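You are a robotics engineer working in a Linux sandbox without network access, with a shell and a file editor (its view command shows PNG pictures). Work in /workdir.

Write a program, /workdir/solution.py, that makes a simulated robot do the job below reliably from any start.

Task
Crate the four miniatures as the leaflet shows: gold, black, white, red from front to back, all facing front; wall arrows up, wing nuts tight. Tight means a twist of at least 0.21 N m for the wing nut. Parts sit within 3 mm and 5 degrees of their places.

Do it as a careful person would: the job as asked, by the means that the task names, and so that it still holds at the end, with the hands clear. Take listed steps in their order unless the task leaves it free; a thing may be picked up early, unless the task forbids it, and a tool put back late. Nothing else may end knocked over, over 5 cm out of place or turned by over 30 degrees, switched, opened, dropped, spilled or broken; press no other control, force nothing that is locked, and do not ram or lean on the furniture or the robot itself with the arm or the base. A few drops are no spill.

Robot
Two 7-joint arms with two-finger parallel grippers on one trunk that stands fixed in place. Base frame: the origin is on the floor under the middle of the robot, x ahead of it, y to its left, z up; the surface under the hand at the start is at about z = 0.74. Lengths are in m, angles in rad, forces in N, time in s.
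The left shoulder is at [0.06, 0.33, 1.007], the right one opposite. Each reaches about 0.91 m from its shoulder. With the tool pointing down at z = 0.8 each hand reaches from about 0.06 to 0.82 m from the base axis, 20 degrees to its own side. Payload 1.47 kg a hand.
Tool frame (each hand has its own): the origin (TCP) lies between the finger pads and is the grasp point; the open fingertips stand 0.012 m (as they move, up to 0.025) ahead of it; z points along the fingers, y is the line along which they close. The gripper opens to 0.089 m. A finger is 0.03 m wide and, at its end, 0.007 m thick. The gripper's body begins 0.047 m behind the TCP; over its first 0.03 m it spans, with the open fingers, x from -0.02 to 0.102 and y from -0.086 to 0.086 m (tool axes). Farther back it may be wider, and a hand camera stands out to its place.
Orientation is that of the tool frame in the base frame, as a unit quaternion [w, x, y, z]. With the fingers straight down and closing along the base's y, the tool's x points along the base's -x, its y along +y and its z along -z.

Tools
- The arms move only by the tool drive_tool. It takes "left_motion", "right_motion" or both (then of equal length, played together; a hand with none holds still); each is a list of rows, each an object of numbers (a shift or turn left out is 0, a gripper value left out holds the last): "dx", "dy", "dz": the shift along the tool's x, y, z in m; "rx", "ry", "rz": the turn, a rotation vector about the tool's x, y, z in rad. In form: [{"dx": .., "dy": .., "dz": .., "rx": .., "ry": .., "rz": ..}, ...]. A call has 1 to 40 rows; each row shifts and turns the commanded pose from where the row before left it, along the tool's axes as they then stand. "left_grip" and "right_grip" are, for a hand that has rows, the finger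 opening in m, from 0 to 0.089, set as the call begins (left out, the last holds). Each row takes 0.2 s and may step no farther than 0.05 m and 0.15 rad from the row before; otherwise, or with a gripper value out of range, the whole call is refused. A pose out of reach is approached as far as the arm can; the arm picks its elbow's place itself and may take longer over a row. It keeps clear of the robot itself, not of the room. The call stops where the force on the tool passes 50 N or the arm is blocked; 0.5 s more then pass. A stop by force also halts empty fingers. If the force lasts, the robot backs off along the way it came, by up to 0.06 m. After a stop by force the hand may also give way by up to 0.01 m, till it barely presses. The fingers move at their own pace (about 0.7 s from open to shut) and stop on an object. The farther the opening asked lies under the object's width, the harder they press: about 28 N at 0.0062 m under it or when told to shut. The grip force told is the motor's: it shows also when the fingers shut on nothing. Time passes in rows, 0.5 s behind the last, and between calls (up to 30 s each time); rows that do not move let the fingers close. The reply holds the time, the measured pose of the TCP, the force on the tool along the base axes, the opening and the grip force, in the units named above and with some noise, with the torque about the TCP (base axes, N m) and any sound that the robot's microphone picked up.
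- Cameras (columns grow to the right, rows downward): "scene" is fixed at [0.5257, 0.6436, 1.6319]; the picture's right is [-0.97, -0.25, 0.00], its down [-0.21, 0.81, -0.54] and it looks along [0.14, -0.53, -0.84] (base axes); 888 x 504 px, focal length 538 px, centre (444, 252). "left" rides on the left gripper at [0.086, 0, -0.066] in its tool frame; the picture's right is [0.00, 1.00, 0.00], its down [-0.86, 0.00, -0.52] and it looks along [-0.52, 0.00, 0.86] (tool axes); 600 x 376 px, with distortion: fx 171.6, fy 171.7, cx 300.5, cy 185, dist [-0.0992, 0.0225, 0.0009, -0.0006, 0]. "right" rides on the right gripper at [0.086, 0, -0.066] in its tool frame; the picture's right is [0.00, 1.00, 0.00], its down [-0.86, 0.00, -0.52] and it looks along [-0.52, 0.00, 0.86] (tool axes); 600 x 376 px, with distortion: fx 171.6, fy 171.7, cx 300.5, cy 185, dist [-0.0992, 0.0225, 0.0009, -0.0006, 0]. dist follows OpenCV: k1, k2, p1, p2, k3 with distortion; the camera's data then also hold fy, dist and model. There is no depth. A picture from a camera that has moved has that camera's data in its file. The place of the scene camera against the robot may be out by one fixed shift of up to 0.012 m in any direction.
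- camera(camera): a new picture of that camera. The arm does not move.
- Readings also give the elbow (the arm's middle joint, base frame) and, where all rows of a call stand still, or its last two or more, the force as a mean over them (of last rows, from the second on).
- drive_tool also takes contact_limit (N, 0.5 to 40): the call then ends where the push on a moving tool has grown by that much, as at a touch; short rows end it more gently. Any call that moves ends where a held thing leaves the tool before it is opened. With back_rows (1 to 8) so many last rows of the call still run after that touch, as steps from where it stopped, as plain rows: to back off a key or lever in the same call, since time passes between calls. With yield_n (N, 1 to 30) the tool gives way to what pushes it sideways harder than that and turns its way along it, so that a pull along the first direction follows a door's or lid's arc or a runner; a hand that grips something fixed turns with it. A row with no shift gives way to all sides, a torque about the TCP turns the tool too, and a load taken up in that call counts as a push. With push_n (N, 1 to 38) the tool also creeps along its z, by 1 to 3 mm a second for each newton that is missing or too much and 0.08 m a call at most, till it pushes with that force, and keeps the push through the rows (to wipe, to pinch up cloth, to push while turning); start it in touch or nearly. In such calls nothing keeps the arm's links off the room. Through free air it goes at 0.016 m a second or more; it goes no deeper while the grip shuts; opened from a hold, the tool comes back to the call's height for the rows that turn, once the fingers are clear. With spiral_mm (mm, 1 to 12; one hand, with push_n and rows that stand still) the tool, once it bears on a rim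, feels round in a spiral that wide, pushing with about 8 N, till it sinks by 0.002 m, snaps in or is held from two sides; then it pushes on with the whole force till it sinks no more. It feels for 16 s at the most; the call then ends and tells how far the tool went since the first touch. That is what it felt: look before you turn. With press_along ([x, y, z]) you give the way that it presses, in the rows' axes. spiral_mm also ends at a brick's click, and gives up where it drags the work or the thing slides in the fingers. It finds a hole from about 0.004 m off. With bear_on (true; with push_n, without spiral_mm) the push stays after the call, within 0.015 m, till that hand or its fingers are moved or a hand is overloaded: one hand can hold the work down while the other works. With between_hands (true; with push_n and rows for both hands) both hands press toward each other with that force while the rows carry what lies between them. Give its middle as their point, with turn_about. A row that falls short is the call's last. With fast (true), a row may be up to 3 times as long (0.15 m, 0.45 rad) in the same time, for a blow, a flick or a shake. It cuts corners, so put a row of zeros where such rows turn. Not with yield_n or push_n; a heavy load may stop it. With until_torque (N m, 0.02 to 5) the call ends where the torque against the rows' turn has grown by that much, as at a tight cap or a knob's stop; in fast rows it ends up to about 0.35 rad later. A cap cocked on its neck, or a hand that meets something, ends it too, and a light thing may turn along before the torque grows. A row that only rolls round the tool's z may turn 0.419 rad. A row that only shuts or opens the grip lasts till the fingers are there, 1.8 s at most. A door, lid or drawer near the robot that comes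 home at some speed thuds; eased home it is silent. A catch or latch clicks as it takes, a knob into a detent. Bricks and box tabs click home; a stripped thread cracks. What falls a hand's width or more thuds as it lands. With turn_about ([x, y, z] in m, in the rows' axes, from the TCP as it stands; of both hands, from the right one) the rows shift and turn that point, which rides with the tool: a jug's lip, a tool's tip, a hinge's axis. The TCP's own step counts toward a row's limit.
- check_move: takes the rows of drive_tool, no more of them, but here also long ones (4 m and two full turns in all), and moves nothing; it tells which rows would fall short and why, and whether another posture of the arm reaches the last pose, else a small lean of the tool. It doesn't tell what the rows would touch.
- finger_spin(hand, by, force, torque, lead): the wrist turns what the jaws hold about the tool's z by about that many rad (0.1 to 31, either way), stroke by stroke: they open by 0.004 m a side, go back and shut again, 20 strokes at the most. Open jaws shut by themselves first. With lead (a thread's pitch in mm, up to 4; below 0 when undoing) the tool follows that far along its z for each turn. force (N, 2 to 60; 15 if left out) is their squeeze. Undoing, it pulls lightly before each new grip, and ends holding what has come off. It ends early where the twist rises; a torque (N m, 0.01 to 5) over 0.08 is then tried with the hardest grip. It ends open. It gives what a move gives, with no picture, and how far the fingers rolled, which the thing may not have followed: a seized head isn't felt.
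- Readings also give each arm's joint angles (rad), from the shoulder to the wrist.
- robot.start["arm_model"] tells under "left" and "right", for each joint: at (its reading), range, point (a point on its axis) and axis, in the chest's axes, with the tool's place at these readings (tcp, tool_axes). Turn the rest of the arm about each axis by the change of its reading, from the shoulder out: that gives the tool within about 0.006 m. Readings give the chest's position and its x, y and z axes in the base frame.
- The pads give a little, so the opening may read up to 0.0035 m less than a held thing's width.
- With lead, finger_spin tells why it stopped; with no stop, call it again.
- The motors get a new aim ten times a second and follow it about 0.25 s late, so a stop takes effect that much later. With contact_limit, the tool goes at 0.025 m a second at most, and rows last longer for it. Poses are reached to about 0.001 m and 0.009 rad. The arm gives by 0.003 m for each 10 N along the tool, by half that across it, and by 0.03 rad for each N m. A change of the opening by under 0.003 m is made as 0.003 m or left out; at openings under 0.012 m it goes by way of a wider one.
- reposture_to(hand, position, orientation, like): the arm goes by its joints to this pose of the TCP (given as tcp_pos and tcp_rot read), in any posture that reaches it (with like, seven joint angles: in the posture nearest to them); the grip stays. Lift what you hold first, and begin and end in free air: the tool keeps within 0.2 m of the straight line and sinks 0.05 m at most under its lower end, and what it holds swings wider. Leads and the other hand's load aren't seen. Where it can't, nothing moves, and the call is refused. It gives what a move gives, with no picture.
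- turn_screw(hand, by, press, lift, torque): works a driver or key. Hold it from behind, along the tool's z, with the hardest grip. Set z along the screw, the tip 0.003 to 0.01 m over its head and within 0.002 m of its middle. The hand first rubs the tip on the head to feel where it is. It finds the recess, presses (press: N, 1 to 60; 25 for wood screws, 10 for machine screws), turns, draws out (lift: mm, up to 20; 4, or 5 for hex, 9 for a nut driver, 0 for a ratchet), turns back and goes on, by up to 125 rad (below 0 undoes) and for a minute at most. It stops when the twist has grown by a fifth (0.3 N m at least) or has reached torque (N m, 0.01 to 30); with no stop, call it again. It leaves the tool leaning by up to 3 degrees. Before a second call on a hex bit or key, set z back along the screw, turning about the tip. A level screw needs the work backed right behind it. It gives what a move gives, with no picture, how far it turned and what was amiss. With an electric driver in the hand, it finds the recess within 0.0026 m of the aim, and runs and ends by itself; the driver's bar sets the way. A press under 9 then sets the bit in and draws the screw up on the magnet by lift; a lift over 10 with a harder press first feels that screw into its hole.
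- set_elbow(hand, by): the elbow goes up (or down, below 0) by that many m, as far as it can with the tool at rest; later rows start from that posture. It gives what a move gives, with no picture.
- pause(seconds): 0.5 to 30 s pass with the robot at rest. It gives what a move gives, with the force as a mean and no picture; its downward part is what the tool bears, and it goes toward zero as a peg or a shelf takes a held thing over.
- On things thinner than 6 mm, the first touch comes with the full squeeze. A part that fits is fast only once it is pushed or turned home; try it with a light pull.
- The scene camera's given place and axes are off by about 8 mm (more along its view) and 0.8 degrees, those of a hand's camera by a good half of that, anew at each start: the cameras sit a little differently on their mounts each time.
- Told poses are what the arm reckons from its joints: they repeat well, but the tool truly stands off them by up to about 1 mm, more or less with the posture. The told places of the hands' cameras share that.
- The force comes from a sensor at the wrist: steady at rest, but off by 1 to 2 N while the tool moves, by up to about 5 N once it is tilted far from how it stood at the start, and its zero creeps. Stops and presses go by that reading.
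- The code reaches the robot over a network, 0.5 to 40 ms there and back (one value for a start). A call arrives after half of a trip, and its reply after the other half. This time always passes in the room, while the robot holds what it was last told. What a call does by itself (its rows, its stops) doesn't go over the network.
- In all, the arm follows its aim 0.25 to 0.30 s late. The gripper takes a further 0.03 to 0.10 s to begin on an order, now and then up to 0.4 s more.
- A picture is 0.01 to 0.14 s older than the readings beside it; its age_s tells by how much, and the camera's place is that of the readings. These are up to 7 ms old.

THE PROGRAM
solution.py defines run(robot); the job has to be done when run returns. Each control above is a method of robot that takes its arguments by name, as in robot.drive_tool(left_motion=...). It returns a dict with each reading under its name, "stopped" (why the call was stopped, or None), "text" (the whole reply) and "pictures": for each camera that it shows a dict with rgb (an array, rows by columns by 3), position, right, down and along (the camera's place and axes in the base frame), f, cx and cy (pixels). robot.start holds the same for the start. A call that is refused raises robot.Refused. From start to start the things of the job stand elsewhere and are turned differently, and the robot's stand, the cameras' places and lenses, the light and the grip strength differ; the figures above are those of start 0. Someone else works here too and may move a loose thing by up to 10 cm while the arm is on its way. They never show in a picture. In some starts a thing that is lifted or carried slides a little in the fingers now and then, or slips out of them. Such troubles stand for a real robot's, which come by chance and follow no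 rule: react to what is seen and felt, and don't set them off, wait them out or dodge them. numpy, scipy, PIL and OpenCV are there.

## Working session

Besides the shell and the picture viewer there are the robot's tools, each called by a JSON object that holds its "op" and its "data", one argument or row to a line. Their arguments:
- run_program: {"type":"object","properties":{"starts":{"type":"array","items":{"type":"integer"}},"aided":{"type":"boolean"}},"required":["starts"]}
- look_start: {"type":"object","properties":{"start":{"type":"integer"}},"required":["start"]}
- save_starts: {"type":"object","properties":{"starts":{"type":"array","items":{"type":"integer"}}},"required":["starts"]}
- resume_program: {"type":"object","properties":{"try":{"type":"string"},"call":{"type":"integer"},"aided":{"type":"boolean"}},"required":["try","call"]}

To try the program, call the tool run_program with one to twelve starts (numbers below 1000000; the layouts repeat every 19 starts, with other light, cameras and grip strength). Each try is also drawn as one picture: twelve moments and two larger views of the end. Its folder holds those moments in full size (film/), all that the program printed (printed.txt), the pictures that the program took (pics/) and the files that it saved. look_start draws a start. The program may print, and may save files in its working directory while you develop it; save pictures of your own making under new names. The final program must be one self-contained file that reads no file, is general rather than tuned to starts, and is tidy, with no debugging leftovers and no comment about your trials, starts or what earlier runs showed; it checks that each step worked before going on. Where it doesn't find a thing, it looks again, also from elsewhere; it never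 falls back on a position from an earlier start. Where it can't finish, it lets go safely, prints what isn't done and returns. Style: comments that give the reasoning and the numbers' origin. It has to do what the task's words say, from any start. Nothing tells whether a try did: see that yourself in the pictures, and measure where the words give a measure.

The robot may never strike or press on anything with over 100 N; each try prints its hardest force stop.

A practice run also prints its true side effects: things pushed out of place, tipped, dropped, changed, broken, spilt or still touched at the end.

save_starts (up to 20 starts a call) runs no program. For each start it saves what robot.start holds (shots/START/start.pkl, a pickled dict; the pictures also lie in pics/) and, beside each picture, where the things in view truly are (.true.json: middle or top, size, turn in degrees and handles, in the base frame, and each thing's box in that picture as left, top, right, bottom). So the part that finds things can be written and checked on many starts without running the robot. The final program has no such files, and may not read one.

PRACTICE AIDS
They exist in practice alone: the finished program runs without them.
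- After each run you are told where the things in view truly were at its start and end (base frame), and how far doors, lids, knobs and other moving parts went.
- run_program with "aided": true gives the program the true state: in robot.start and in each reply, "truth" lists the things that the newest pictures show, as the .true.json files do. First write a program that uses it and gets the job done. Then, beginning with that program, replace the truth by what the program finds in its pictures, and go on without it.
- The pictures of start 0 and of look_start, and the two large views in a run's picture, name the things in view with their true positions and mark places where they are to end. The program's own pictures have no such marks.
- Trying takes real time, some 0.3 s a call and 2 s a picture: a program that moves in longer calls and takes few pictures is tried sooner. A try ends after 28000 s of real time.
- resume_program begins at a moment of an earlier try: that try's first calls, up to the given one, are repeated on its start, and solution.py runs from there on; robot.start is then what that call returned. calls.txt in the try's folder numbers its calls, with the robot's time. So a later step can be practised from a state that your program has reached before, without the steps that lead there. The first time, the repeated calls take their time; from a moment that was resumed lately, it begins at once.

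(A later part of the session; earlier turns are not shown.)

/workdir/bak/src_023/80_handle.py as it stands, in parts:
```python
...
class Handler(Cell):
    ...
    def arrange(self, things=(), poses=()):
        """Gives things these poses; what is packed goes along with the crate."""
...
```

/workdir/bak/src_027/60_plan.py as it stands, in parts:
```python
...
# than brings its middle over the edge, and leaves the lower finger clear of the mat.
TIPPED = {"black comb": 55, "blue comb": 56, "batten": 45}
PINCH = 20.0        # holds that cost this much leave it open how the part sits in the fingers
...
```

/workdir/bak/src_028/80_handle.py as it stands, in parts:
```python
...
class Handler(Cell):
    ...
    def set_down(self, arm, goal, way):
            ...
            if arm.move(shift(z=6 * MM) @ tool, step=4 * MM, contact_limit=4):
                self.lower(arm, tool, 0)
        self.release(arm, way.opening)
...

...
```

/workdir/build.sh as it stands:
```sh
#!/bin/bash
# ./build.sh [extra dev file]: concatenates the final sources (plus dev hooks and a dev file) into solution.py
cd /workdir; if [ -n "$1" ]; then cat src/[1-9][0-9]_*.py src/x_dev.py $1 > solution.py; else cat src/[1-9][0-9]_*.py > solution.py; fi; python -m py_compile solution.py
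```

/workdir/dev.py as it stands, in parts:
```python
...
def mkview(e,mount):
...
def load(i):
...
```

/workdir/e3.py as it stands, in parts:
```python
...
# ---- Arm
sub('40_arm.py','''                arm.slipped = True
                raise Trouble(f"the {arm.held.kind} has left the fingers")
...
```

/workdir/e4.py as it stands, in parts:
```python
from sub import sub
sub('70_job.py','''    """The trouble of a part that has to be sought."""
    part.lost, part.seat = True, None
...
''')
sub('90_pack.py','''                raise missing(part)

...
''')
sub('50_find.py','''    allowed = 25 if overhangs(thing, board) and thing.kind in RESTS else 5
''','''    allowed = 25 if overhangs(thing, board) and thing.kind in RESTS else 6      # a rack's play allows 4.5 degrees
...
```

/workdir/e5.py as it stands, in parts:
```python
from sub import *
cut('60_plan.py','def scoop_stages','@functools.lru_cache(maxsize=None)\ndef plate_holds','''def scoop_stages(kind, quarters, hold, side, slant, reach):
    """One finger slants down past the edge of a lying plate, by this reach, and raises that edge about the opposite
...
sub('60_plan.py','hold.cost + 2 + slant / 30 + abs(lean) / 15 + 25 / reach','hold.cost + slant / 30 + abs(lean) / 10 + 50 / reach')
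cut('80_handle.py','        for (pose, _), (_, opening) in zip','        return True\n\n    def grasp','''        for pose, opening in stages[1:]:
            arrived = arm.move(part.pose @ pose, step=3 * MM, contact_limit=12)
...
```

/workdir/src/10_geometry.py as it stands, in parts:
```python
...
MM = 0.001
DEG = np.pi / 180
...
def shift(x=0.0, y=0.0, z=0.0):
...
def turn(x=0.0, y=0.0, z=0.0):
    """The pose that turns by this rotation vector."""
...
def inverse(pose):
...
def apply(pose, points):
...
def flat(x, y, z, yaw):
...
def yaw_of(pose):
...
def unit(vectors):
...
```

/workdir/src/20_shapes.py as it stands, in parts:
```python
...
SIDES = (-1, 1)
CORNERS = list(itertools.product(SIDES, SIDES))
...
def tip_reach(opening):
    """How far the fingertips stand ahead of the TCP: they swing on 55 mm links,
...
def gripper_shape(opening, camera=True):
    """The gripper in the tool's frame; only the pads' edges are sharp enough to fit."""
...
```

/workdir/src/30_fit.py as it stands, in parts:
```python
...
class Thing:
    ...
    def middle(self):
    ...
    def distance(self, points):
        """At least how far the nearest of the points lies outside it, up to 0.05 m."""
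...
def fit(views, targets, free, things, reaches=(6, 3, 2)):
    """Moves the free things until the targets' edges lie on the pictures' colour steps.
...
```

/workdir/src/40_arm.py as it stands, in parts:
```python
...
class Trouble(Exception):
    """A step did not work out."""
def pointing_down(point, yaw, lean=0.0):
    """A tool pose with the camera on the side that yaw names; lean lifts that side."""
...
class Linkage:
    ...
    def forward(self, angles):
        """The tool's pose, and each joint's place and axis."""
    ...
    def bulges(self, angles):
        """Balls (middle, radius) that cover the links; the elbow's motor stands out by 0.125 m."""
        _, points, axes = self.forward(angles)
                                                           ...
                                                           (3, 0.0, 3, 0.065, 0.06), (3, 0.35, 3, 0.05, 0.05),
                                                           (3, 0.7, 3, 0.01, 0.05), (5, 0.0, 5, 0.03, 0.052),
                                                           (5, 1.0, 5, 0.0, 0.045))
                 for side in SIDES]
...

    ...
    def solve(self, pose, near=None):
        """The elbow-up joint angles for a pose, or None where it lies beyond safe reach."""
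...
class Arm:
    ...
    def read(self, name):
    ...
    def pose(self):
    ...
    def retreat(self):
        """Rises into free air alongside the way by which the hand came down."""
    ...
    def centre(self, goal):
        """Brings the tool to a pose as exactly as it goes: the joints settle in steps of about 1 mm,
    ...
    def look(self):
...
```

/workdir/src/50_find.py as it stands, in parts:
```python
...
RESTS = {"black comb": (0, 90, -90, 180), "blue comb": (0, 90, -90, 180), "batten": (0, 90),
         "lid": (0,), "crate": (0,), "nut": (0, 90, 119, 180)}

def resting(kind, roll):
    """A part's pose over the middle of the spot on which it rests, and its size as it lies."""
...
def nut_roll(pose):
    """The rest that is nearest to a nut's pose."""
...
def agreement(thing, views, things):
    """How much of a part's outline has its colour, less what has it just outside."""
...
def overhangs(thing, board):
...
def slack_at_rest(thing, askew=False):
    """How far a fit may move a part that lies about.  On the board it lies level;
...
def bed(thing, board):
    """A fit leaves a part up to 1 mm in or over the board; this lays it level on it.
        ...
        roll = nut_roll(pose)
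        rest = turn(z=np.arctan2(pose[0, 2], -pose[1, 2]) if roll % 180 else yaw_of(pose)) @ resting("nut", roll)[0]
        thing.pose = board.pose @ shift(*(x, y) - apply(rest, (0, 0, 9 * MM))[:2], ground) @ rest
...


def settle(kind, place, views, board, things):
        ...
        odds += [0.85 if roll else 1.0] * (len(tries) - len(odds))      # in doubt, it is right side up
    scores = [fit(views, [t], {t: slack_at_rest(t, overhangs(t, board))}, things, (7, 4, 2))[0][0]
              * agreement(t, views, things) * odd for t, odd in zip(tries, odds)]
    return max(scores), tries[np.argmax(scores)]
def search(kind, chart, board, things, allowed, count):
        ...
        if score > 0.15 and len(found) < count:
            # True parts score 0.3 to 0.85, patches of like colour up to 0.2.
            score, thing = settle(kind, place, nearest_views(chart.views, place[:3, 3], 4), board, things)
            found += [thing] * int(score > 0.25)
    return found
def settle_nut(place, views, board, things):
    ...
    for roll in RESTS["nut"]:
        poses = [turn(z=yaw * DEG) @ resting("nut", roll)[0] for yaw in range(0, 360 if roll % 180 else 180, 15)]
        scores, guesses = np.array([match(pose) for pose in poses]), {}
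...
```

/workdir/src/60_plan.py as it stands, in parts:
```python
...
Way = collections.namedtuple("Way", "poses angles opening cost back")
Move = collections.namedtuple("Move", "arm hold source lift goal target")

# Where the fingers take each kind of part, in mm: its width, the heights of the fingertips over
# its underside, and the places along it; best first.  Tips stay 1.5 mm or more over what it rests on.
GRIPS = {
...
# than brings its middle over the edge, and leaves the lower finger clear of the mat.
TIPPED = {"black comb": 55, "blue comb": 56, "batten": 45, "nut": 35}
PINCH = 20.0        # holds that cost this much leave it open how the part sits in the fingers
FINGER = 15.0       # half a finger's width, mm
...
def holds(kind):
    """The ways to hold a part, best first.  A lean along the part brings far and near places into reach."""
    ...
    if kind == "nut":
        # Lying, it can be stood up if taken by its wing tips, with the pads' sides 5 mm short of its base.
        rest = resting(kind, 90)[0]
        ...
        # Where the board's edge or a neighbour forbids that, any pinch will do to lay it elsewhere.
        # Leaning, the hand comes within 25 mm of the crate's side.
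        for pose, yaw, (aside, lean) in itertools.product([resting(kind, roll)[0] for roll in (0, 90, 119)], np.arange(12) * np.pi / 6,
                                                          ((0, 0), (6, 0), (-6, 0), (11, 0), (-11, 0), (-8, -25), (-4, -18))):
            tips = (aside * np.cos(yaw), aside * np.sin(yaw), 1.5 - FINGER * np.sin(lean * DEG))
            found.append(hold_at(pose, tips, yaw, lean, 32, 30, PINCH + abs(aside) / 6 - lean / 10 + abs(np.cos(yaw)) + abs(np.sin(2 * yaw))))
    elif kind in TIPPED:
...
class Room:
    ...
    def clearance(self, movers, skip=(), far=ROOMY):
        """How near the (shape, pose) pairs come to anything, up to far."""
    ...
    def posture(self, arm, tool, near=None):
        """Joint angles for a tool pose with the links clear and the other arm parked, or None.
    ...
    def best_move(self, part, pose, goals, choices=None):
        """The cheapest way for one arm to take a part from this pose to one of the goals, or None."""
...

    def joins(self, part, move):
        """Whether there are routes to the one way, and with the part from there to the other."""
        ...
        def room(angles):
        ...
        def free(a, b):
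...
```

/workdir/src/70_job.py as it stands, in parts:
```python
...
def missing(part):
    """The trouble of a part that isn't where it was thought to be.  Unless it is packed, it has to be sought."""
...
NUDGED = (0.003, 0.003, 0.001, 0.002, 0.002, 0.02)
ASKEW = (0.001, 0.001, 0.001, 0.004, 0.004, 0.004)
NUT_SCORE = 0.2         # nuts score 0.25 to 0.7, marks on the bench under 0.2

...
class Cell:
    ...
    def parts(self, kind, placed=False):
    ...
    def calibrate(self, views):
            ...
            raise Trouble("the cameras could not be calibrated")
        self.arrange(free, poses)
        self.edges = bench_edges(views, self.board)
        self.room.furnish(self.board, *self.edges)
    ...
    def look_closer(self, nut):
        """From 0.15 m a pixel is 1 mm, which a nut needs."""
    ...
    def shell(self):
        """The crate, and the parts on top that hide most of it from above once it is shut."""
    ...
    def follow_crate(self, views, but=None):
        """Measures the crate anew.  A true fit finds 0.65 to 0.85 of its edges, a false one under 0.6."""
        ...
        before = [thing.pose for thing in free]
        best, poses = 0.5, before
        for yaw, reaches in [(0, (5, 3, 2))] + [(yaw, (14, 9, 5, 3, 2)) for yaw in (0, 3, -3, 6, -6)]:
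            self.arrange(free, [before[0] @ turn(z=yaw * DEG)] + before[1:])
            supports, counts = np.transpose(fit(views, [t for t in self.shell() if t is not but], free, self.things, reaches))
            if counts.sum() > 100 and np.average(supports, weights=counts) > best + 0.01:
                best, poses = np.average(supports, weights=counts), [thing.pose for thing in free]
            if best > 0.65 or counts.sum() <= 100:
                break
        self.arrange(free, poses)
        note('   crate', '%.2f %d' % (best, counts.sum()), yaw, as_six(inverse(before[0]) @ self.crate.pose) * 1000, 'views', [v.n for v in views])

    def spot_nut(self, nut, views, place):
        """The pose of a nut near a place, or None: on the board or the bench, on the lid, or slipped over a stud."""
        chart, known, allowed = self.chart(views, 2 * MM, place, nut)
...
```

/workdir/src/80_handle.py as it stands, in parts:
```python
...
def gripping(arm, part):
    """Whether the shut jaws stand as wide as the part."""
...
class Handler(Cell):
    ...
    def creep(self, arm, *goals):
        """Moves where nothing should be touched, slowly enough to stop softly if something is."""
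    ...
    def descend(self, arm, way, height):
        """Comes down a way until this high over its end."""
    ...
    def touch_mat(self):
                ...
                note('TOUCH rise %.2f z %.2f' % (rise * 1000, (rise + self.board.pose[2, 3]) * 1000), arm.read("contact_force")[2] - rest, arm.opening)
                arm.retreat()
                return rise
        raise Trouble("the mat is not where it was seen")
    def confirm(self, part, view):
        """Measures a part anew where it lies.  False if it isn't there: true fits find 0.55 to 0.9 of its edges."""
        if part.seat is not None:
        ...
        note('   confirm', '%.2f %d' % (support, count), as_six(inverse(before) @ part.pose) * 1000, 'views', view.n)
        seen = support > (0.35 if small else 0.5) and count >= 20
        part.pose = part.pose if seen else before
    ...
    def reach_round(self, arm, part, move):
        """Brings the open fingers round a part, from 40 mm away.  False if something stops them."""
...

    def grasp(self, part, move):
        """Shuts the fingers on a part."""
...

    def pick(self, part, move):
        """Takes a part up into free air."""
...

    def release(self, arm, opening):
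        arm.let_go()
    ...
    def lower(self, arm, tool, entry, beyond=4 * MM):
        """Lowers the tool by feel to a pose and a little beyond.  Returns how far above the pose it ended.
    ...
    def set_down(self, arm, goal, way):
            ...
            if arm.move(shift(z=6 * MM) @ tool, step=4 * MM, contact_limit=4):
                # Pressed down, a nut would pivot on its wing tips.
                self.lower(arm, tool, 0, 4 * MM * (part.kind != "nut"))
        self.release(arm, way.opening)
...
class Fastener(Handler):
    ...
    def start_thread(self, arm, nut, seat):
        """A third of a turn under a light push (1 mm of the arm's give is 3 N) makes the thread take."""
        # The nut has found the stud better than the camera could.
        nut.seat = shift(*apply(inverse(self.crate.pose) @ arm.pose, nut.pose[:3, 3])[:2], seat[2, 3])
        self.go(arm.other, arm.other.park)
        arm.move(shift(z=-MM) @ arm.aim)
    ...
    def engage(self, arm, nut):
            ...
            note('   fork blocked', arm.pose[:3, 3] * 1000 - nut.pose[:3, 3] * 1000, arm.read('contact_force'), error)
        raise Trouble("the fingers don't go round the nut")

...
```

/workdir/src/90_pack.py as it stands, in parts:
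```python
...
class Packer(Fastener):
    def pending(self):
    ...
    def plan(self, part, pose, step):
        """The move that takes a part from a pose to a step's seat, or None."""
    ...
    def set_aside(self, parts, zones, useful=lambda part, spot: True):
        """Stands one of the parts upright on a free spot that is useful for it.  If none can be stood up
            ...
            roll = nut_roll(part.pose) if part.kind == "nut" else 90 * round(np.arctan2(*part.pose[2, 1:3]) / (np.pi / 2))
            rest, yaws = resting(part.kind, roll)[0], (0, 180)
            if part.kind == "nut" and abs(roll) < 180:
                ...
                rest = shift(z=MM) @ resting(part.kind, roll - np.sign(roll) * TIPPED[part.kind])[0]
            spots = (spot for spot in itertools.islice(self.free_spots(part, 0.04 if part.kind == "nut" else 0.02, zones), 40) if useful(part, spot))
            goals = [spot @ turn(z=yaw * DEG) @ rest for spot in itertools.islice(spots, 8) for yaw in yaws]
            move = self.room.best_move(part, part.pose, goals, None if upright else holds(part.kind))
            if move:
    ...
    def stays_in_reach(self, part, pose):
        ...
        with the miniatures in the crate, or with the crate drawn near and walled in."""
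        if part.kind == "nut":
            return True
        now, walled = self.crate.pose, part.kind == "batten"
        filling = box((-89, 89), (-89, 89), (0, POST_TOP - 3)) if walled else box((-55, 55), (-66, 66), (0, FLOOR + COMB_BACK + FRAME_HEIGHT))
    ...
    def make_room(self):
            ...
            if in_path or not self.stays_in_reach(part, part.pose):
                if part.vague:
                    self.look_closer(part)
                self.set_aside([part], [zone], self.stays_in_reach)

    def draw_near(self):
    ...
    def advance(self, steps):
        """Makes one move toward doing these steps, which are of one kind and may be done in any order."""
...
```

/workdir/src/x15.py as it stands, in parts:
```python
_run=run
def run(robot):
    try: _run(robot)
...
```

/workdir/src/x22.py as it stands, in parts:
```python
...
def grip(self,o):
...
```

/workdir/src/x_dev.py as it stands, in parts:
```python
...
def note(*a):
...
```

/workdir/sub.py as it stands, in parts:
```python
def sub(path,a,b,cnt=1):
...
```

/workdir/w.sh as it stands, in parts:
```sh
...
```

View /workdir/v/a.png

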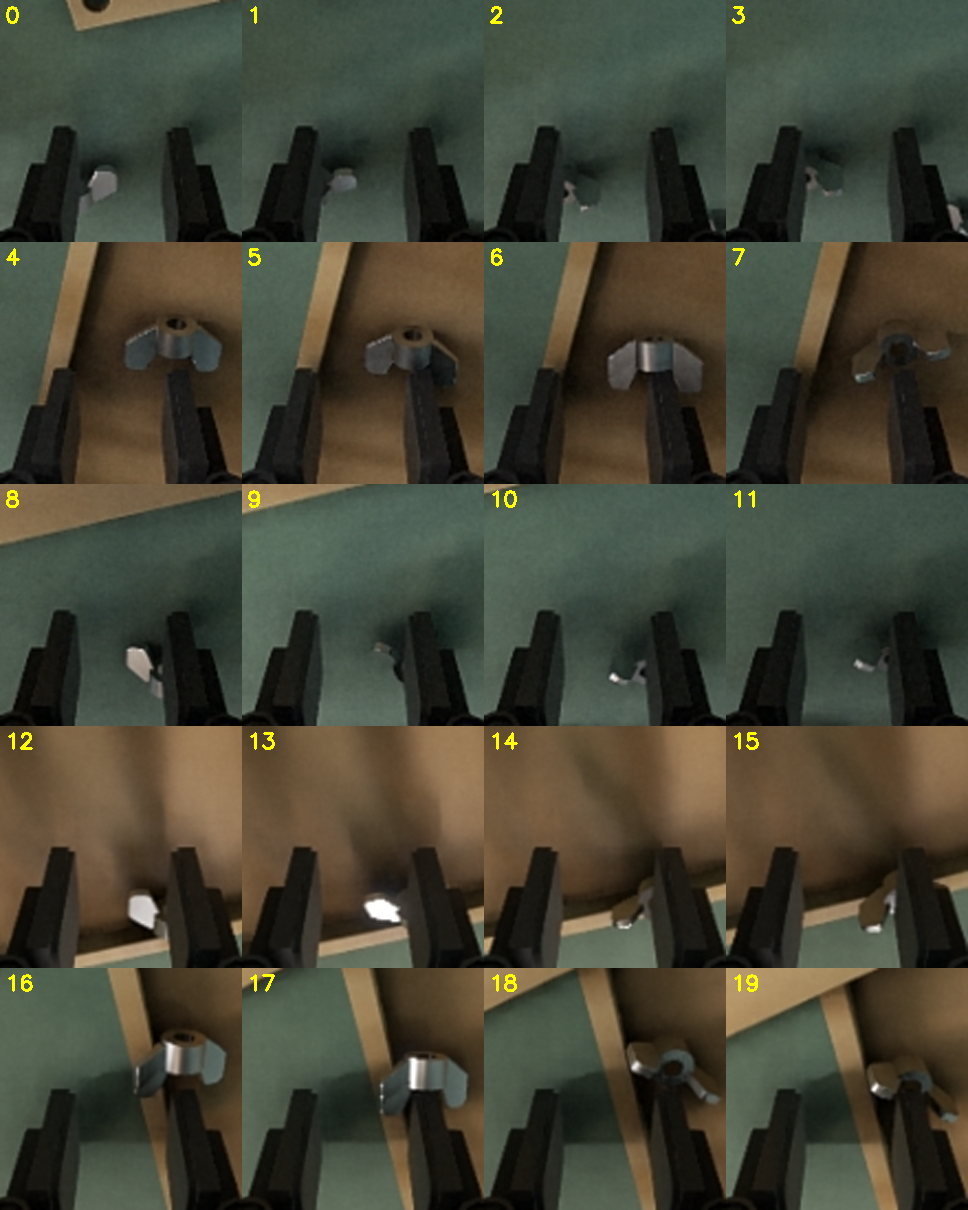

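```bash
cd /workdir; grep -h "ASIDE nut True 180\|ASIDE nut True -180" runs/0*/log.txt | wc -l; cat > e1.py <<'E'
from sub import *
# ---- nuts: tipping with one finger
sub('50_find.py','"nut": (0, 90, 119, 180)}','"nut": (0, 90, 119)}')
sub('50_find.py','if roll % 180 else yaw_of(pose))','if roll else yaw_of(pose))')
sub('50_find.py','360 if roll % 180 else 180','360 if roll else 180')
sub('60_plan.py',', "batten": 45, "nut": 35}',', "batten": 45}')
cut('60_plan.py','        # Lying, it can be stood up if taken','        # Leaning, the hand comes within 25 mm','        # Where the board\'s edge or a neighbour is in the way, any pinch will do to lay it elsewhere; best is one along its axis.\n')
sub('60_plan.py','for roll in (0, 90, 119)], np.arange','for roll in RESTS[kind]], np.arange')
sub('60_plan.py','lean / 10 + abs(np.cos(yaw)) + abs(np.sin(2 * yaw))','lean / 10 + 2 * abs(np.sin(yaw)) + abs(np.sin(2 * yaw))')
sub('60_plan.py','''Move = collections.namedtuple("Move", "arm hold source lift goal target")
''','''Move = collections.namedtuple("Move", "arm hold source lift goal target")
# Tipping a nut onto its base: the way down, the tool's poses in the nut's frame, and how the nut will stand.
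Sweep = collections.namedtuple("Sweep", "arm way poses upright")
''')
sub('60_plan.py','''    def joins(self, part, move):''','''    def sweep(self, nut, pose):
        """How a lying nut can be tipped onto its base, or None.  One finger goes edge first between the wings and
        pushes the body 11.5 mm up: well over its middle, so that it tips before it slides, and over it once it stands."""
        spot = pose @ inverse(resting("nut", nut_roll(pose))[0])
        upright, farther = spot @ shift(y=0.016), spot @ shift(y=0.021)
        carried = any(t.distance(farther[None, :3, 3]) < MM for t in self.things + self.fixtures if t is not nut)
        if not carried or self.clearance([(nut.shape, shift(z=2 * MM) @ at) for at in (upright, farther)], [nut], MM) < MM:
            return None
        found = []
        for arm, yaw, side in itertools.product(self.arms, (np.pi / 2, -np.pi / 2), SIDES):
            # The finger is 7 mm thick; opened by 30 mm, the other one stays clear of the wings.
            tools = [spot @ pointing_down((0, (edge - FINGER) * MM, height * MM), yaw) @ shift(0, 0.0185 * side, -tip_reach(0.03))
                     for edge, height in ((-9, 10), (0, 11.5), (17, 11.5))]
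            way = self.way(arm, nut, tools[0], None, [0.03], False)
            if (way and self.posture(arm, tools[-1]) is not None
                    and self.clearance([(gripper_shape(0.03), tools[-1])], [nut], 0.003) > self.CLOSE):
                found.append(Sweep(arm, way, [inverse(pose) @ tool for tool in tools], inverse(pose) @ upright))
        return min(found, key=lambda sweep: sweep.way.cost, default=None)

    def joins(self, part, move):''')
sub('80_handle.py','''    def release(self, arm, opening):''','''    def stand_up(self, nut):
        """Measures a loose nut, and tips it onto its base if it is lying and there is room for that."""
        if nut.vague:
            self.look_closer(nut)
        sweep = nut_roll(nut.pose) and self.room.sweep(nut, nut.pose)
        if sweep:
            arm = sweep.arm
            self.come_over(arm, nut, sweep.way)
            first, *others = [nut.pose @ pose for pose in sweep.poses]
            self.creep(arm, shift(z=0.01) @ first)
            extra = arm.centre(shift(z=6 * MM) @ first)
            arm.move(*[extra @ tool for tool in [first] + others], step=2 * MM, contact_limit=4)
            note('TIP', nut_roll(nut.pose), arm.hand, nut.middle * 1000, arm.read('contact_force'), arm.reply['stopped'])
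            arm.move(shift(z=0.02) @ arm.aim, step=5 * MM)
            nut.pose = nut.pose @ sweep.upright
            self.look_closer(nut)
        return bool(sweep)

    def release(self, arm, opening):''')
cut('80_handle.py','    def grasp(self, part, move):','    def pick(self, part, move):','''    def come_over(self, arm, part, way):
        """Comes down to 60 mm over a part, for a last look in case someone has moved it."""
        arm.retreat()
        arm.grip(way.opening)
        self.descend(arm, way, 0.06)
        if not self.confirm(part, arm.look()):
            raise missing(part)

    def grasp(self, part, move):
        """Shuts the fingers on a part."""
        arm, way, part.move = move.arm, move.source, move
        self.come_over(arm, part, way)
        if self.reach_round(arm, part, move):
            arm.grip(0)
            note('   shut %.1f' % (arm.opening * 1000), arm.read('contact_force'), arm.read('gripper_force'))
            if gripping(arm, part):
                return
            arm.grip(way.opening)
        self.room.failures.append(way.poses[0])
        arm.move(shift(*0.03 * way.back) @ arm.aim, step=5 * MM)
        raise missing(part)

''')
sub('80_handle.py','''                # Pressed down, a nut would pivot on its wing tips.
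                self.lower(arm, tool, 0, 4 * MM * (part.kind != "nut"))''','''                self.lower(arm, tool, 0)''')
sub('80_handle.py','true fits find 0.55 to 0.9 of its edges."""','true fits find 0.42 to 0.9 of its edges, false ones under 0.3."""')
sub('80_handle.py','seen = support > (0.35 if small else 0.5) and count >= 20','seen = support > 0.35 and count >= 20')
sub('80_handle.py','''        # The nut has found the stud better than the camera could.
        nut.seat = shift(*apply(inverse(self.crate.pose) @ arm.pose, nut.pose[:3, 3])[:2], seat[2, 3])
''','''        # The nut has found the stud better than the camera could, once the arm has given way to any push from the side.
        if np.linalg.norm(arm.read("contact_force")[:2]) > 3:
            arm.move(shift(*0.15 * MM * arm.read("contact_force")[:2]) @ arm.aim)
        found = apply(arm.pose, nut.pose[:3, 3]) - apply(self.crate.pose, seat[:3, 3])
        self.arrange([self.crate], [shift(*found[:2]) @ self.crate.pose])
        nut.seat = shift(*seat[:3, 3])
''')
sub('80_handle.py','''        raise Trouble("the fingers don't go round the nut")''','''        arm.retreat()
        raise Trouble("the fingers don't go round the nut")''')
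cut('90_pack.py','            rest, yaws = resting(part.kind, roll)[0], (0, 180)','            spots = (spot for','''            rest, yaws = resting(part.kind, roll)[0], range(0, 360, 60 if part.kind == "nut" else 180)
            if upright and roll:
                if part.kind == "nut":
                    continue
                rest = shift(z=MM) @ resting(part.kind, roll - np.sign(roll) * TIPPED[part.kind])[0]
''')
sub('90_pack.py','''            move = self.room.best_move(part, part.pose, goals, None if upright else holds(part.kind))''','''            goals = [goal for goal in goals if part.kind != "nut" or not roll or self.room.sweep(part, goal)]
            move = self.room.best_move(part, part.pose, goals, None if upright else holds(part.kind))''')
sub('90_pack.py','''                if part.vague:
                    self.look_closer(part)
                self.set_aside([part], [zone], self.stays_in_reach)''','''                if part.kind == "nut":
                    self.stand_up(part)
                self.set_aside([part], [zone], self.stays_in_reach)''')
sub('90_pack.py','''                if part.vague:
                    self.look_closer(part)
                move = self.plan(part, part.pose, step)
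''','''                if part.kind == "nut" and self.stand_up(part):
                    return
                move = self.plan(part, part.pose, step)
''')
# ---- loose parts' score
sub('50_find.py','''    scores = [fit(views, [t], {t: slack_at_rest(t, overhangs(t, board))}, things, (7, 4, 2))[0][0]
              * agreement(t, views, things) * odd for t, odd in zip(tries, odds)]''','''    scores = [fit(views, [t], {t: slack_at_rest(t, overhangs(t, board))}, things, (7, 4, 2))[0][0] ** 2
              * max(agreement(t, views, things), 0) ** 0.5 * odd for t, odd in zip(tries, odds)]''')
sub('50_find.py','''            # True parts score 0.3 to 0.85, patches of like colour up to 0.2.''','''            # True parts score 0.25 to 0.8, patches of like colour under 0.2.''')
sub('50_find.py','found += [thing] * int(score > 0.25)','found += [thing] * int(score > 0.21)')
E
python e1.py; ./build.sh src/x15.py; grep -n "def distance" -A4 src/*.py | head; cat dry.sh
```

```text
1
src/30_fit.py:35:    def distance(self, points):
src/30_fit.py-36-        """At least how far the nearest of the points lies outside it, up to 0.05 m."""
src/30_fit.py-37-        return self.shape.clearance(apply(inverse(self.pose), points), 0.05).min()
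src/30_fit.py-38-
src/30_fit.py-39-
#!/bin/bash
# dry planning over all layouts (or the given ones)
L=$(cut -d' ' -f2 layouts.txt); [ -n "$1" ] && L=$(for k in "$@"; do awk -v k=$k '$1==k{print $2}' layouts.txt; done); N=$(echo $L | wc -w); H=$(( (N+1)/2 ))
(timeout 560 python t15.py $(echo $L | cut -d' ' -f1-$H) > d1.txt 2>&1 & [ $N -gt 1 ] && timeout 560 python t15.py $(echo $L | cut -d' ' -f$((H+1))-) > d2.txt 2>&1 || : > d2.txt; wait)
cat d1.txt d2.txt | sed 's/  */ /g; s/array//g; s/\.[0-9]*//g; s/ True//; s/cost [0-9]* //; s/ 7[456][0-9] *\]/]/g; s/, 7[456][0-9] *\]/]/g' | cut -c1-120 | grep -v "ASIDE nut" | awk '/^layout/{printf "\n%s ",$2; next}{printf "| %s ",$0}' | cut -c1-${W:-330}
```

```bash
cd /workdir; ./w.sh 034_start101 150 290 170 | head -32; sed -n 1,40p t15.py; ls shots | tr '\n' ' '
```

```text
 154.5 watch True [-0.2 -0.14 0.08]
 154.5 crate 0.77 3530 0 [-0.04 0.36 -0.41 0.61 1.68 0.71] views [18, 19]
 154.5 black comb 0.68 184 [-0.41 0.19 0.61 0.42 -4.4 0.55]
 164.5 crate 0.76 2550 0 [0.1 0.23 -0.34 -0.66 0.98 1.53] views [20, 21]
 164.5 black comb 0.76 309 [-0.41 -0. 0.59 0.19 -2.96 -6. ]
 169.3 stop [0.18 -0.37 -0.12] [-0.3 -0.1 0.5]
 169.3 lowered [0.18 -0.37 -0.12] [-0.3 -0.1 0.5] q3 0.00
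 169.3 feel (0, 0)
 170.4 open [-0.4 0.1 0.1]
 176.5 crate 0.77 3767 0 [-0.01 -0.12 -0.37 1.08 0.94 -2.45] views [22, 23]
 176.5 black comb 0.79 535 [0.54 39.52 21.98 -4.39 -7.27 -4.73]
 176.5 PLACED black comb off 0.6 mm 0.6 deg [536.94 124.93 784.11]
 176.5 ASIDE black comb True -90 left cost 6.0 from [305.35 -177.47 759.64] to [385.61 -95.04 757.83]
 193.4 confirm 0.61 270 [-0.18 0.46 -0.13 0.12 -4.46 -0.56] views 24
 199.9 down [0.41 0.37 0.5 3.24 -0.07 3.58] [-0.2 0.3 0.3] None q3 0.00
 200.9 shut 16.5 [-2.1 -0.4 2.4] 27.8
 202.8 lifted [-0.4 0.5 0. ] 0.0165
 222.4 lowered [-0.23 -0.11 -4.72] [-0.1 0. -0.1] q3 0.05
 223.4 open [-1.1 -0.9 2.1]
 223.4 HARD left STOP 1 (left hand): the arm was blocked (forearm on something outside); 
 244.6 crate 0.50 4748 -6 [0. 0. 0. 0. 0. 0.] views [25, 26, 27, 28, 29]
 244.6 located 0.71 (([365.03, -95.05, 761.99]), ([0. , 0.01, 1. ]))
 244.6 SOUGHT black comb [377.95 -95.13 767.57] (([365.1 , -95.08, 748.99]), ([0. , 0.01, 1. ])) [25, 26, 27, 28, 29]
 244.6 stray False
 244.6 MOVE black comb None left cost 0.0 lean 0 open 0.040 0.040 11 10 from [365.03 -95.05 762.37]
 274.3 confirm 0.85 326 [0.69 -0.39 -0.53 0.31 0.23 1.24] views 30
 279.9 down [0.08 0.07 0.6 2.51 3.08 0.3 ] [-0.1 -0.1 0.3] None q3 0.04
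 280.8 shut 16.5 [0.4 0.2 2.5] 27.8
 282.8 lifted [-0.2 0. 0. ] 0.0165
# offline planning test: t15.py RUNDIR... (uses survey.pkl)
from t14 import *
exec(open('src/x_dev.py').read().replace("with open('log.txt','a') as f: print(","print(").replace(",file=f)",")").replace("Arm.view=_v",""))
import dev; dev.note=lambda *a: print(*a) if a[0][0]!=' ' and a[0] not in('SAVE','HOME','PULL') and (V or a[0]!='MOVE') and not (a[0]=='ASIDE' and a[1]=='nut' and a[2] and not V) else None
V=os.environ.get('V')
def cell(i,path):
    r=R(); r.start=pickle.load(open('shots/%d/start.pkl'%(i%19),'rb')); c=Packer(r); restore(c,path); return c
class Dry(Packer):
    def pick(s,p,m): s.p=p; p.move=m; p.stray=False; p.seat=None
    def set_down(s,arm,goal,way):
        p=s.p; p.pose=goal if abs(goal[2,2]-.94)>.02 or p.kind!='nut' else flat(*goal[:2,3],s.board.pose[2,3],yaw_of(goal))
        if p.kind in TIPPED and abs(goal[2,:3]).max()<.99:
            r=90*round(np.arctan2(*p.pose[2,1:3])/(np.pi/2)-.01*np.sign(p.pose[2,1])); p.pose=flat(*p.middle[:2],s.board.pose[2,3],yaw_of(p.pose))@resting(p.kind,r)[0]
        p.stray=p.kind in RACK_DEPTH and goal[2,2]<.9
    def look_closer(s,p): p.vague=False; bed(p,s.board)
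    def leave(s,p,m): p.seat=inverse(s.crate.pose)@shift(z=-LET_GO[p.kind]*MM)@m.goal; s.arrange(); return True
    def look_at(s,*a): return []
    def follow_crate(s,*a): pass
    def start_thread(s,a,p,seat): p.seat=seat; s.arrange()
    def screw_down(s,p): p.tight=True
    def persist(s,f,*a): return f(*a)
    def insert(s,a,way,place,entry,enough):
        p=s.p; m=p.move; a.held=p; p.hand=a.hand; p.pose=inverse(m.hold.pose)
        low=a.linkage.solve(way.poses[0],way.angles); th=np.vstack([a.hull(way.angles),a.hull(low)]); pt=place()[:3,3]+(0,0,entry)
        for q in itertools.islice(s.room.watch_postures(a.other,pt,th),4):
            r=s.room.route(a.other,a.other.park,q,[(gripper_shape(.04),np.eye(4))],a.hull(way.angles))
            if r: break
        else: print('   NO WATCH',p.kind)
        a.held=p.hand=None; return True
    def drag(s,p,g):
        m=s.room.best_move(p,p.pose,[g@p.seat]); m or print('   NO DRAG'); s.arrange([s.crate],[g])
if __name__=='__main__':
  for d in sys.argv[1:]:
    n=int(d.split('start')[1]); c=cell(n,d+'/survey.pkl'); c.__class__=Dry; print('layout',n%19,d); t0=time.time()
    for t,k in zip(c.parts('miniature'),('black','red','gold','white')): t.colour=k
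    if d[-2:]=='45': c.parts('nut')[3].pose=flat(.5849,-.4033,.74,-1.7)@resting('nut',90)[0]
    for t in c.things:
        if t.kind in GRIPS or t.kind=='crate': bed(t,c.board)
    try: c.fill(c.crate.pose)
    except Exception as e: print('  FAIL',19-len(c.pending()),repr(e) if isinstance(e,Trouble) else traceback.format_exc()[-300:])
0 1 10 11 12 13 14 15 16 17 18 2 3 4 5 6 7 8 9 
```

```bash
cd /workdir; cat > t47.py <<'E'
from t15 import *
c=cell(101,'runs/034_start101/step0.pkl'); c.__class__=Dry
p=[t for t in c.parts('black comb')][0]
def sd(arm,goal,way):
    q=arm.linkage.solve(way.poses[0],way.angles); print('q',q,'tool',way.poses[0][:3,3]*1e3,way.poses[0][:3,2],'crate',c.crate.pose[:3,3]*1e3)
    for name,tool in (('goal',way.poses[0]),('low',shift(z=-.0047)@way.poses[0]),('back',shift(z=-.0047)@way.poses[0]@shift(z=-.004)),('back30',shift(z=-.0047)@way.poses[0]@shift(z=-.03))):
        q=arm.linkage.solve(tool,q); B=arm.linkage.bulges(q)
        print(name,np.round((c.crate.shape.clearance(apply(inverse(c.crate.pose),B[:,:3]))-B[:,3])*1e3))
        if name=='low':
            _,pts,ax=arm.linkage.forward(q); print(pts[[1,3,5,6]]*1e3); print(ax[[3,5,6]])
            S=apply(c.crate.pose,[(80*x*MM,80*y*MM,.16) for x,y in CORNERS]); a,b=pts[3],pts[5]; u=unit(b-a)
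            for s in S: print(' stud',s*1e3,'along %.2f'%((s-a)@u/np.linalg.norm(b-a)),'dist %.0f'%(np.linalg.norm(np.cross(s-a,u))*1e3),'j3 side %.0f'%((s-a)@ax[3]*1e3),'j5 side %.0f'%((s-b)@ax[5]*1e3))
    raise SystemExit
c.set_down=sd
c.advance([s for s in c.pending() if s.kind=='black comb'])
E
python t47.py 2>&1 | tail -22; python -c "
from PIL import Image
import glob
print(glob.glob('/workdir/runs/034_start101/film/*'))" | tr ',' '\n' | sed 's/.*\///' | sort | tr '\n' ' '
```

```text
 [ 567.67  -51.62  972.62]
 [ 523.97  -94.99  865.9 ]]
[[ 0.6   0.8   0.  ]
 [ 0.33  0.82 -0.47]
 [ 0.82  0.    0.57]]
 stud [456.5    5.26 909.05] along 0.70 dist 93 j3 side -21 j5 side 40
 stud [456.66 165.26 909.27] along 0.44 dist 155 j3 side 107 j5 side 171
 stud [616.5    5.09 908.88] along 1.06 dist 96 j3 side 75 j5 side 92
 stud [616.66 165.09 909.1 ] along 0.79 dist 219 j3 side 203 j5 side 224
back [30. 30. 40. 40. 40. 40. 50. 50. 38. 43. 48. 13. 55. 55. 52. 50.]
Traceback (most recent call last):
  File "/workdir/t47.py", line 15, in <module>
    c.advance([s for s in c.pending() if s.kind=='black comb'])
    ~~~~~~~~~^^^^^^^^^^^^^^^^^^^^^^^^^^^^^^^^^^^^^^^^^^^^^^^^^^
  File "solution", line 2631, in advance
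  File "solution", line 2494, in set_aside
  File "/workdir/t47.py", line 7, in sd
    q=arm.linkage.solve(tool,q); B=arm.linkage.bulges(q)
                                   ~~~~~~~~~~~~~~~~~~^^^
  File "solution", line 615, in bulges
  File "solution", line 605, in forward
TypeError: unsupported operand type(s) for -: 'NoneType' and 'float'
00_0s.png' 01_37s.png' 02_109s.png' 03_193s.png' 04_278s.png' 05_386s.png' 06_539s.png' 07_739s.png' 08_965s.png' 09_1197s.png'] 10_1402s.png' 11_1615s.png' 
```

```bash
cd /workdir; python t47.py 2>&1 | head -7; awk '$2>220 && $2<228' runs/034_start101/calls.txt; grep HARD runs/034_start101/log.txt | cut -c1-500
```

```text
ASIDE black comb True -90 left cost 6.0 from [ 305.35 -177.47  759.64] to [385.61 -95.04 757.83]
q [ 0.64  1.22  0.    0.8   0.55  1.91 -0.96] tool [401.28 -95.04 784.67] [-0.82 -0.   -0.57] crate [536.41  85.4  749.07]
goal [30. 30. 40. 40. 40. 40. 50. 50. 42. 46. 48. 17. 55. 55. 52. 50.]
low [30. 30. 40. 40. 40. 40. 50. 50. 38. 42. 48. 14. 55. 55. 52. 50.]
[[  60.    330.   1007.  ]
 [ 294.77  153.5  1055.13]
 [ 567.67  -51.62  972.62]
96 222.4 s drive_tool
97 223.4 s drive_tool
98 225.4 s drive_tool
99 227.4 s drive_tool
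 223.4 cpu 58.8 HARD left stopped in row 1 (left hand): the arm was blocked (forearm on something outside); the commanded pose is now the measured one [0.4023, -0.0967, 0.784] ['set_aside', 'set_down', 'release', 'move', 'drive']
```

View /workdir/runs/034_start101/film/03_193s.png

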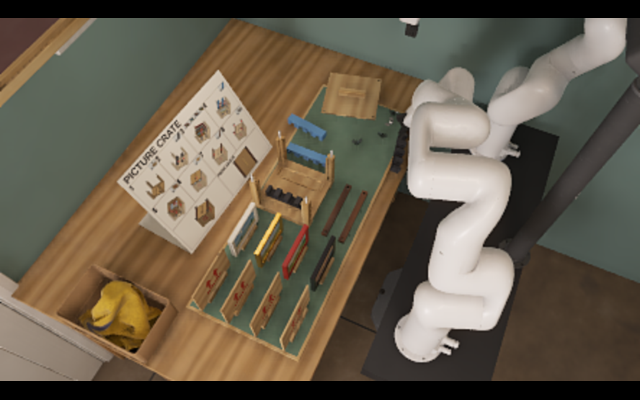

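```bash
cd /workdir; cat > e2.py <<'E'
from sub import *
sub('40_arm.py','''the elbow's motor stands out by 0.125 m."""''','''the elbow's and the wrist's motors stand out by 0.12 m."""''')
sub('40_arm.py','''(3, 0.7, 3, 0.01, 0.05), (5, 0.0, 5, 0.03, 0.052),
                                                           (5, 1.0, 5, 0.0, 0.045))''','''(3, 0.7, 3, 0.01, 0.05), (3, 0.85, 5, 0.04, 0.045),
                                                           (5, 0.0, 5, 0.02, 0.052), (5, 0.0, 5, 0.07, 0.05),
                                                           (5, 1.0, 5, 0.0, 0.045))''')
cut('70_job.py','        best, poses = 0.5, before','        self.arrange(free, poses)\n        note(\'   crate\'','''        best, poses = 0.5, before
        for number, guess in enumerate(STRAYS):
            self.arrange(free, [before[0] @ guess] + before[1:])
            supports, counts = np.transpose(fit(views, [t for t in self.shell() if t is not but], free, self.things,
                                                (14, 9, 5, 3, 2) if number else (5, 3, 2)))
            if counts.sum() <= 100:
                break
            # A guess from farther off has to be the more convincing.
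            if np.average(supports, weights=counts) > max(best + 0.01, 0.6 * (number >= NEARBY)):
                best, poses = np.average(supports, weights=counts), [thing.pose for thing in free]
            if best > (0.65 if number < NEARBY - 1 else 0.55):
                break
''')
sub('70_job.py',"counts.sum()), yaw, as_six","counts.sum()), number, as_six")
sub('70_job.py','''NUT_SCORE = ''','''# Guesses for a crate that isn't where it was: first a few nearby, then as after a knock.
NEARBY = 6
STRAYS = [turn(z=yaw * DEG) for yaw in (0, 0, 3, -3, 6, -6)] + [
    flat(x * MM, y * MM, 0, yaw * DEG) for x, y, yaw in sorted(itertools.product((0, 20, -20), (0, 20, -20), (0, 10, -10, 20, -20)),
                                                               key=np.linalg.norm)[1:]]
NUT_SCORE = ''')
E
python e2.py; ./build.sh src/x15.py; cat > t48.py <<'E'
from t15 import *
import dev; dev.note=lambda *a: print(*a)
c=cell(101,'runs/034_start101/step0.pkl')
def view(n):
    e=pickle.load(open('runs/034_start101/views/%03d.pkl'%n,'rb')); v=mkview(e,getattr(c,e['h']).mount); v.n=n; return v
p=c.crate.pose
for ns in (range(25,30),(31,32),(33,34)):
    c.arrange([c.crate],[p]); t=time.time(); c.follow_crate([view(n) for n in ns]); print(time.time()-t)
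E
python t48.py 2>&1 | tail -8; cat dev.py | head -12
```

```text
   crate 0.50 5652 49 [0. 0. 0. 0. 0. 0.] views [25, 26, 27, 28, 29]
28.085009336471558
   crate 0.74 3548 36 [ 13.31 -14.33  -0.96   1.03  -0.28 174.97] views [31, 32]
15.33806586265564
   crate 0.50 2558 49 [0. 0. 0. 0. 0. 0.] views [33, 34]
18.595447301864624
import pickle,glob,os,sys,time,json
src=''.join(open(f).read() for f in sorted(glob.glob('/workdir/src/[1-9]*_*.py')))
exec(compile(src,'solution','exec'))
from util import sheet
np.set_printoptions(precision=2,suppress=True,linewidth=170)
def cam_pose(p):
    R=np.array([p['right'],p['down'],p['along']],float).T; u,_,vt=np.linalg.svd(R)
    T=np.eye(4); T[:3,:3]=u@vt; T[:3,3]=p['position']; return T
def tcp_pose(l,h):
    q=l[h+'_tcp_rot']; T=np.eye(4); T[:3,:3]=Rotation.from_quat([*q[1:],q[0]]).as_matrix(); T[:3,3]=l[h+'_tcp_pos']; return T
def bgr(a): return cv2.cvtColor(np.clip(a,0,255).astype(np.uint8),cv2.COLOR_RGB2BGR)
def draw(view,targets,things,s=3,box=None,col=(0,255,255)):
```

```bash
cd /workdir; sed -n '/^def fit/,$p' src/30_fit.py | head -75; cat > t49.py <<'E'
from t15 import *
c=cell(101,'runs/034_start101/step0.pkl')
def view(n):
    e=pickle.load(open('runs/034_start101/views/%03d.pkl'%n,'rb')); v=mkview(e,getattr(c,e['h']).mount); v.n=n; return v
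p=c.crate.pose
for ns in (range(25,30),(31,32),(33,34)):
  V=[view(n) for n in ns]
  for reaches in ((14,9,5,3,2),(24,18,14,9,5,3,2)):
    r=[]
    for g in [(13,-14,10),(20,-20,10),(0,0,10),(0,-20,10),(20,0,10),(10,-10,5),(10,-10,15),(0,0,0),(20,-20,0)]:
        c.arrange([c.crate],[p@flat(g[0]*MM,g[1]*MM,0,g[2]*DEG)]); r.append(fit(V,[c.crate],{c.crate:(.01,.01,.001,.002,.002,.1)},c.things,reaches)[0][0])
    print(np.round(r,2))
E
python t49.py
```

```text
def fit(views, targets, free, things, reaches=(6, 3, 2)):
    """Moves the free things until the targets' edges lie on the pictures' colour steps.

    free maps each thing that may move to how far it is expected to (three shifts and three
    turns in its own frame; 0 holds one still).  A packed target that isn't free rides on the
    crate.  things may hide edges.  reaches are the search widths (px) of the rounds.  Returns
    for each target the share of its shown edge points that found a step, and their number."""
    riders = [t for t in targets if t.seat is not None and t not in free]
    order = list(free)
    slack = np.concatenate([np.array(free[t], float) for t in order]) if order else np.zeros(0)
    loose = slack > 0
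    first = [t.pose for t in order]
    for reach in reaches:
        groups = [Edges(view, target, things, reach) for view in views for target in targets
                  if target.kind != "gripper" or target is view.gripper]
        groups = [g for g in groups if len(g.points)]
        for width in np.geomspace(reach, max(reach / 3, 0.8), 5 if order else 0):
            normal = np.diag(1 / slack[loose] ** 2)
            drift = np.concatenate([as_six(inverse(a) @ t.pose) for a, t in zip(first, order)])
            pull = drift[loose] / slack[loose] ** 2
            for group in groups:
                errors, weights, slope, points = group.misfit(width)
                rates = np.zeros((len(errors), len(slack)))
                for k, thing in enumerate(order):
                    if thing is group.thing or thing.kind == "crate" and group.thing in riders:
                        seen = group.view.to_camera(thing)
                        own = slope @ seen[:3, :3]
                        rates[:, 6 * k:6 * k + 6] = np.c_[own, np.cross(apply(inverse(seen), points), own)]
                    elif thing is group.view.mount:
                        rates[:, 6 * k:6 * k + 6] = -np.c_[slope, np.cross(points, slope)]
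                rates = rates[:, loose]
                normal += rates.T @ (rates * weights[:, None]) / width ** 2
                pull += rates.T @ (errors * weights) / width ** 2
            step = np.zeros(len(slack))
            step[loose] = -np.linalg.solve(normal, pull)
            for k, thing in enumerate(order):
                thing.pose = thing.pose @ nudge(step[6 * k:6 * k + 6])
                for rider in riders if thing.kind == "crate" else ():
                    rider.pose = thing.pose @ rider.seat
    support = []
    for target in targets:
        weights = np.concatenate([g.misfit(1.5)[1] for g in groups if g.thing is target] + [[]])
        support.append((weights.sum() / max(len(weights), 1), len(weights)))
    return support
[0.8  0.55 0.42 0.49 0.8  0.81 0.8  0.36 0.51]
[0.8  0.78 0.81 0.78 0.8  0.81 0.81 0.5  0.79]
[0.75 0.74 0.49 0.56 0.55 0.59 0.53 0.39 0.42]
[0.75 0.74 0.75 0.74 0.75 0.75 0.75 0.46 0.54]
[0.67 0.46 0.26 0.41 0.39 0.39 0.42 0.35 0.33]
[0.67 0.49 0.33 0.43 0.41 0.48 0.66 0.34 0.36]
```

```bash
cd /workdir; cat > e3.py <<'E'
from sub import *
cut('70_job.py',"# Guesses for a crate that isn't","NUT_SCORE = ",'''# Tries at the crate, as (guess, slack, reaches): where it was, a little turned, and as after a knock.
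NEAR_TRIES = [(np.eye(4), NUDGED, (5, 3, 2))] + [(turn(z=yaw * DEG), NUDGED, (14, 9, 5, 3, 2)) for yaw in (0, 3, -3, 6, -6)]
FAR_TRIES = [(flat(x * MM, y * MM, 0, yaw * DEG), np.multiply(NUDGED, (3, 3, 1, 1, 1, 5)), (24, 18, 14, 9, 5, 3, 2))
             for x, y in [(0, 0)] + list(20 * np.array(CORNERS)) for yaw in (10, -10, 0, 20, -20)]
''')
cut('70_job.py','        best, poses = 0.5, before','        self.arrange(free, poses)\n        note(\'   crate\'','''        best, poses = 0.5, before
        for number, (guess, free[self.crate], reaches) in enumerate(NEAR_TRIES + FAR_TRIES):
            far = number >= len(NEAR_TRIES)
            if best > (0.55 if far else 0.65):
                break
            self.arrange(free, [before[0] @ guess] + before[1:])
            supports, counts = np.transpose(fit(views, [t for t in self.shell() if t is not but], free, self.things, reaches))
            if counts.sum() <= 100:
                break
            if np.average(supports, weights=counts) > max(best + 0.01, 0.62 * far):
                best, poses = np.average(supports, weights=counts), [thing.pose for thing in free]
''')
E
python e3.py; ./build.sh src/x15.py; python t48.py 2>&1 | tail -8; cat > e4.py <<'E'
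s=open('t15.py').read()
s=s.replace("    def look_closer(s,p): p.vague=False; bed(p,s.board)\n","""    def look_closer(s,p): p.vague=False; bed(p,s.board)
    def stand_up(s,p):
        s.look_closer(p); w=nut_roll(p.pose) and s.room.sweep(p,p.pose)
        if w: p.pose=p.pose@w.upright
        elif nut_roll(p.pose): print('NOTIP',np.round(p.middle[:2]*1000))
        return bool(w)
""")
s=s.replace("p.pose=goal if abs(goal[2,2]-.94)>.02 or p.kind!='nut' else flat(*goal[:2,3],s.board.pose[2,3],yaw_of(goal))","p.pose=goal")
open('t15.py','w').write(s)
E
python e4.py; time ./dry.sh
```

```text
   crate 0.81 4238 7 [ 13.42 -13.95  -0.17   0.92  -0.61 175.18] views [25, 26, 27, 28, 29]
3.879908800125122
   crate 0.75 3681 7 [ 13.31 -14.31  -0.94   1.15  -0.32 174.98] views [31, 32]
3.0849781036376953
   crate 0.50 2716 30 [0. 0. 0. 0. 0. 0.] views [33, 34]
15.98108196258545

0 | ASIDE batten 0 right from [498 35] to [ 477 -155] | ASIDE batten 90 right from [405 24] to [432 -65] | NOTIP [ 599 -245] | NOTIP [ 599 -245] | NOTIP [ 599 -245] | NOTIP [ 594 -215] | NOTIP [ 599 -245] | NOTIP [ 594 -215] | NOTIP [ 599 -245] | NOTIP [ 594 -215] | NOTIP [ 599 -245] | NOTIP [ 594 -215] | cpu 24 
1 | ASIDE batten 0 left from [449 85] to [447 -44] | cpu 13 
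2 | cpu 10 
3 |  NO WATCH black comb |  NO WATCH black comb | cpu 12 
4 | ASIDE batten 0 left from [448 85] to [447 -44] | cpu 14 
5 | ASIDE black comb 0 left from [356 1] to [346 -75] | ASIDE black comb 0 left from [ 244 -308] to [346 -75] | ASIDE batten 0 left from [343 192] to [367 -15] | NOTIP [ 328 -366] | NOTIP [ 328 -366] | NOTIP [ 328 -366] | NOTIP [ 328 -366] | NOTIP [ 328 -366] | cpu 33 
6 | NOTIP [ 283 -135] | cpu 18 
7 | ASIDE batten 0 right from [498 34] to [ 437 -165] | NOTIP [ 488 -406] | NOTIP [ 488 -406] | NOTIP [ 488 -406] | NOTIP [ 488 -406] | NOTIP [ 488 -406] | NOTIP [ 488 -406] | cpu 20 
8 |  NO WATCH black comb | NO ASIDE batten [([275, 224,])] | cpu 15 
9 | ASIDE batten 0 left from [540 101] to [ 527 -104] | ASIDE batten 0 right from [475 75] to [ 487 -104] | NOTIP [ 601 -364] | NOTIP [ 601 -364] | NOTIP [ 601 -364] | NOTIP [ 601 -364] | NOTIP [ 601 -364] | NOTIP [ 601 -364] | cpu 14 
10 | cpu 11 
11 | ASIDE blue comb 0 right from [637 -50] to [446 -43] | ASIDE batten 0 right from [448 85] to [466 -93] | NOTIP [ 455 -368] | NOTIP [ 455 -368] | NOTIP [ 455 -368] | NOTIP [ 455 -368] | NOTIP [ 455 -368] | NOTIP [ 455 -368] | NOTIP [ 455 -368] | cpu 19 
12 | cpu 12 
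13 | NOTIP [ 453 -364] | NOTIP [ 390 -358] | NOTIP [ 453 -364] | NOTIP [ 390 -358] | NOTIP [ 453 -364] | NOTIP [ 390 -358] | NOTIP [ 453 -364] | NOTIP [ 390 -358] | NOTIP [ 390 -358] | cpu 27 
14 | cpu 11 
15 | ASIDE black comb -90 right from [ 329 -143] to [446 -82] | ASIDE batten 0 left from [469 96] to [446 -45] | cpu 15 
16 | ASIDE blue comb 0 right from [681 -44] to [496 -45] | NO ASIDE batten [([446, 84,])] | NO ASIDE batten [([498, 84,])] | ASIDE batten 0 left from [446 84] to [436 -15] | ASIDE batten 0 right from [498 84] to [596 -65] | NOTIP [ 482 -364] | NOTIP [ 482 -364] | NOTIP [ 482 -364] | NOTIP [ 482 -364] | NOTIP [ 482 -364] | cpu 30
17 | NOTIP [ 423 -418] | NOTIP [ 423 -418] | NOTIP [ 423 -418] | NOTIP [ 423 -418] | NOTIP [ 423 -418] | NOTIP [ 423 -418] | cpu 18 
18 | ASIDE batten 0 left from [498 85] to [436 -35] | NOTIP [ 485 -386] | NOTIP [ 485 -386] | NOTIP [ 485 -386] | NOTIP [ 485 -386] | NOTIP [ 485 -386] | NOTIP [ 485 -386] | cpu 10 
real	2m52.291s
user	5m25.554s
sys	0m0.097s
```

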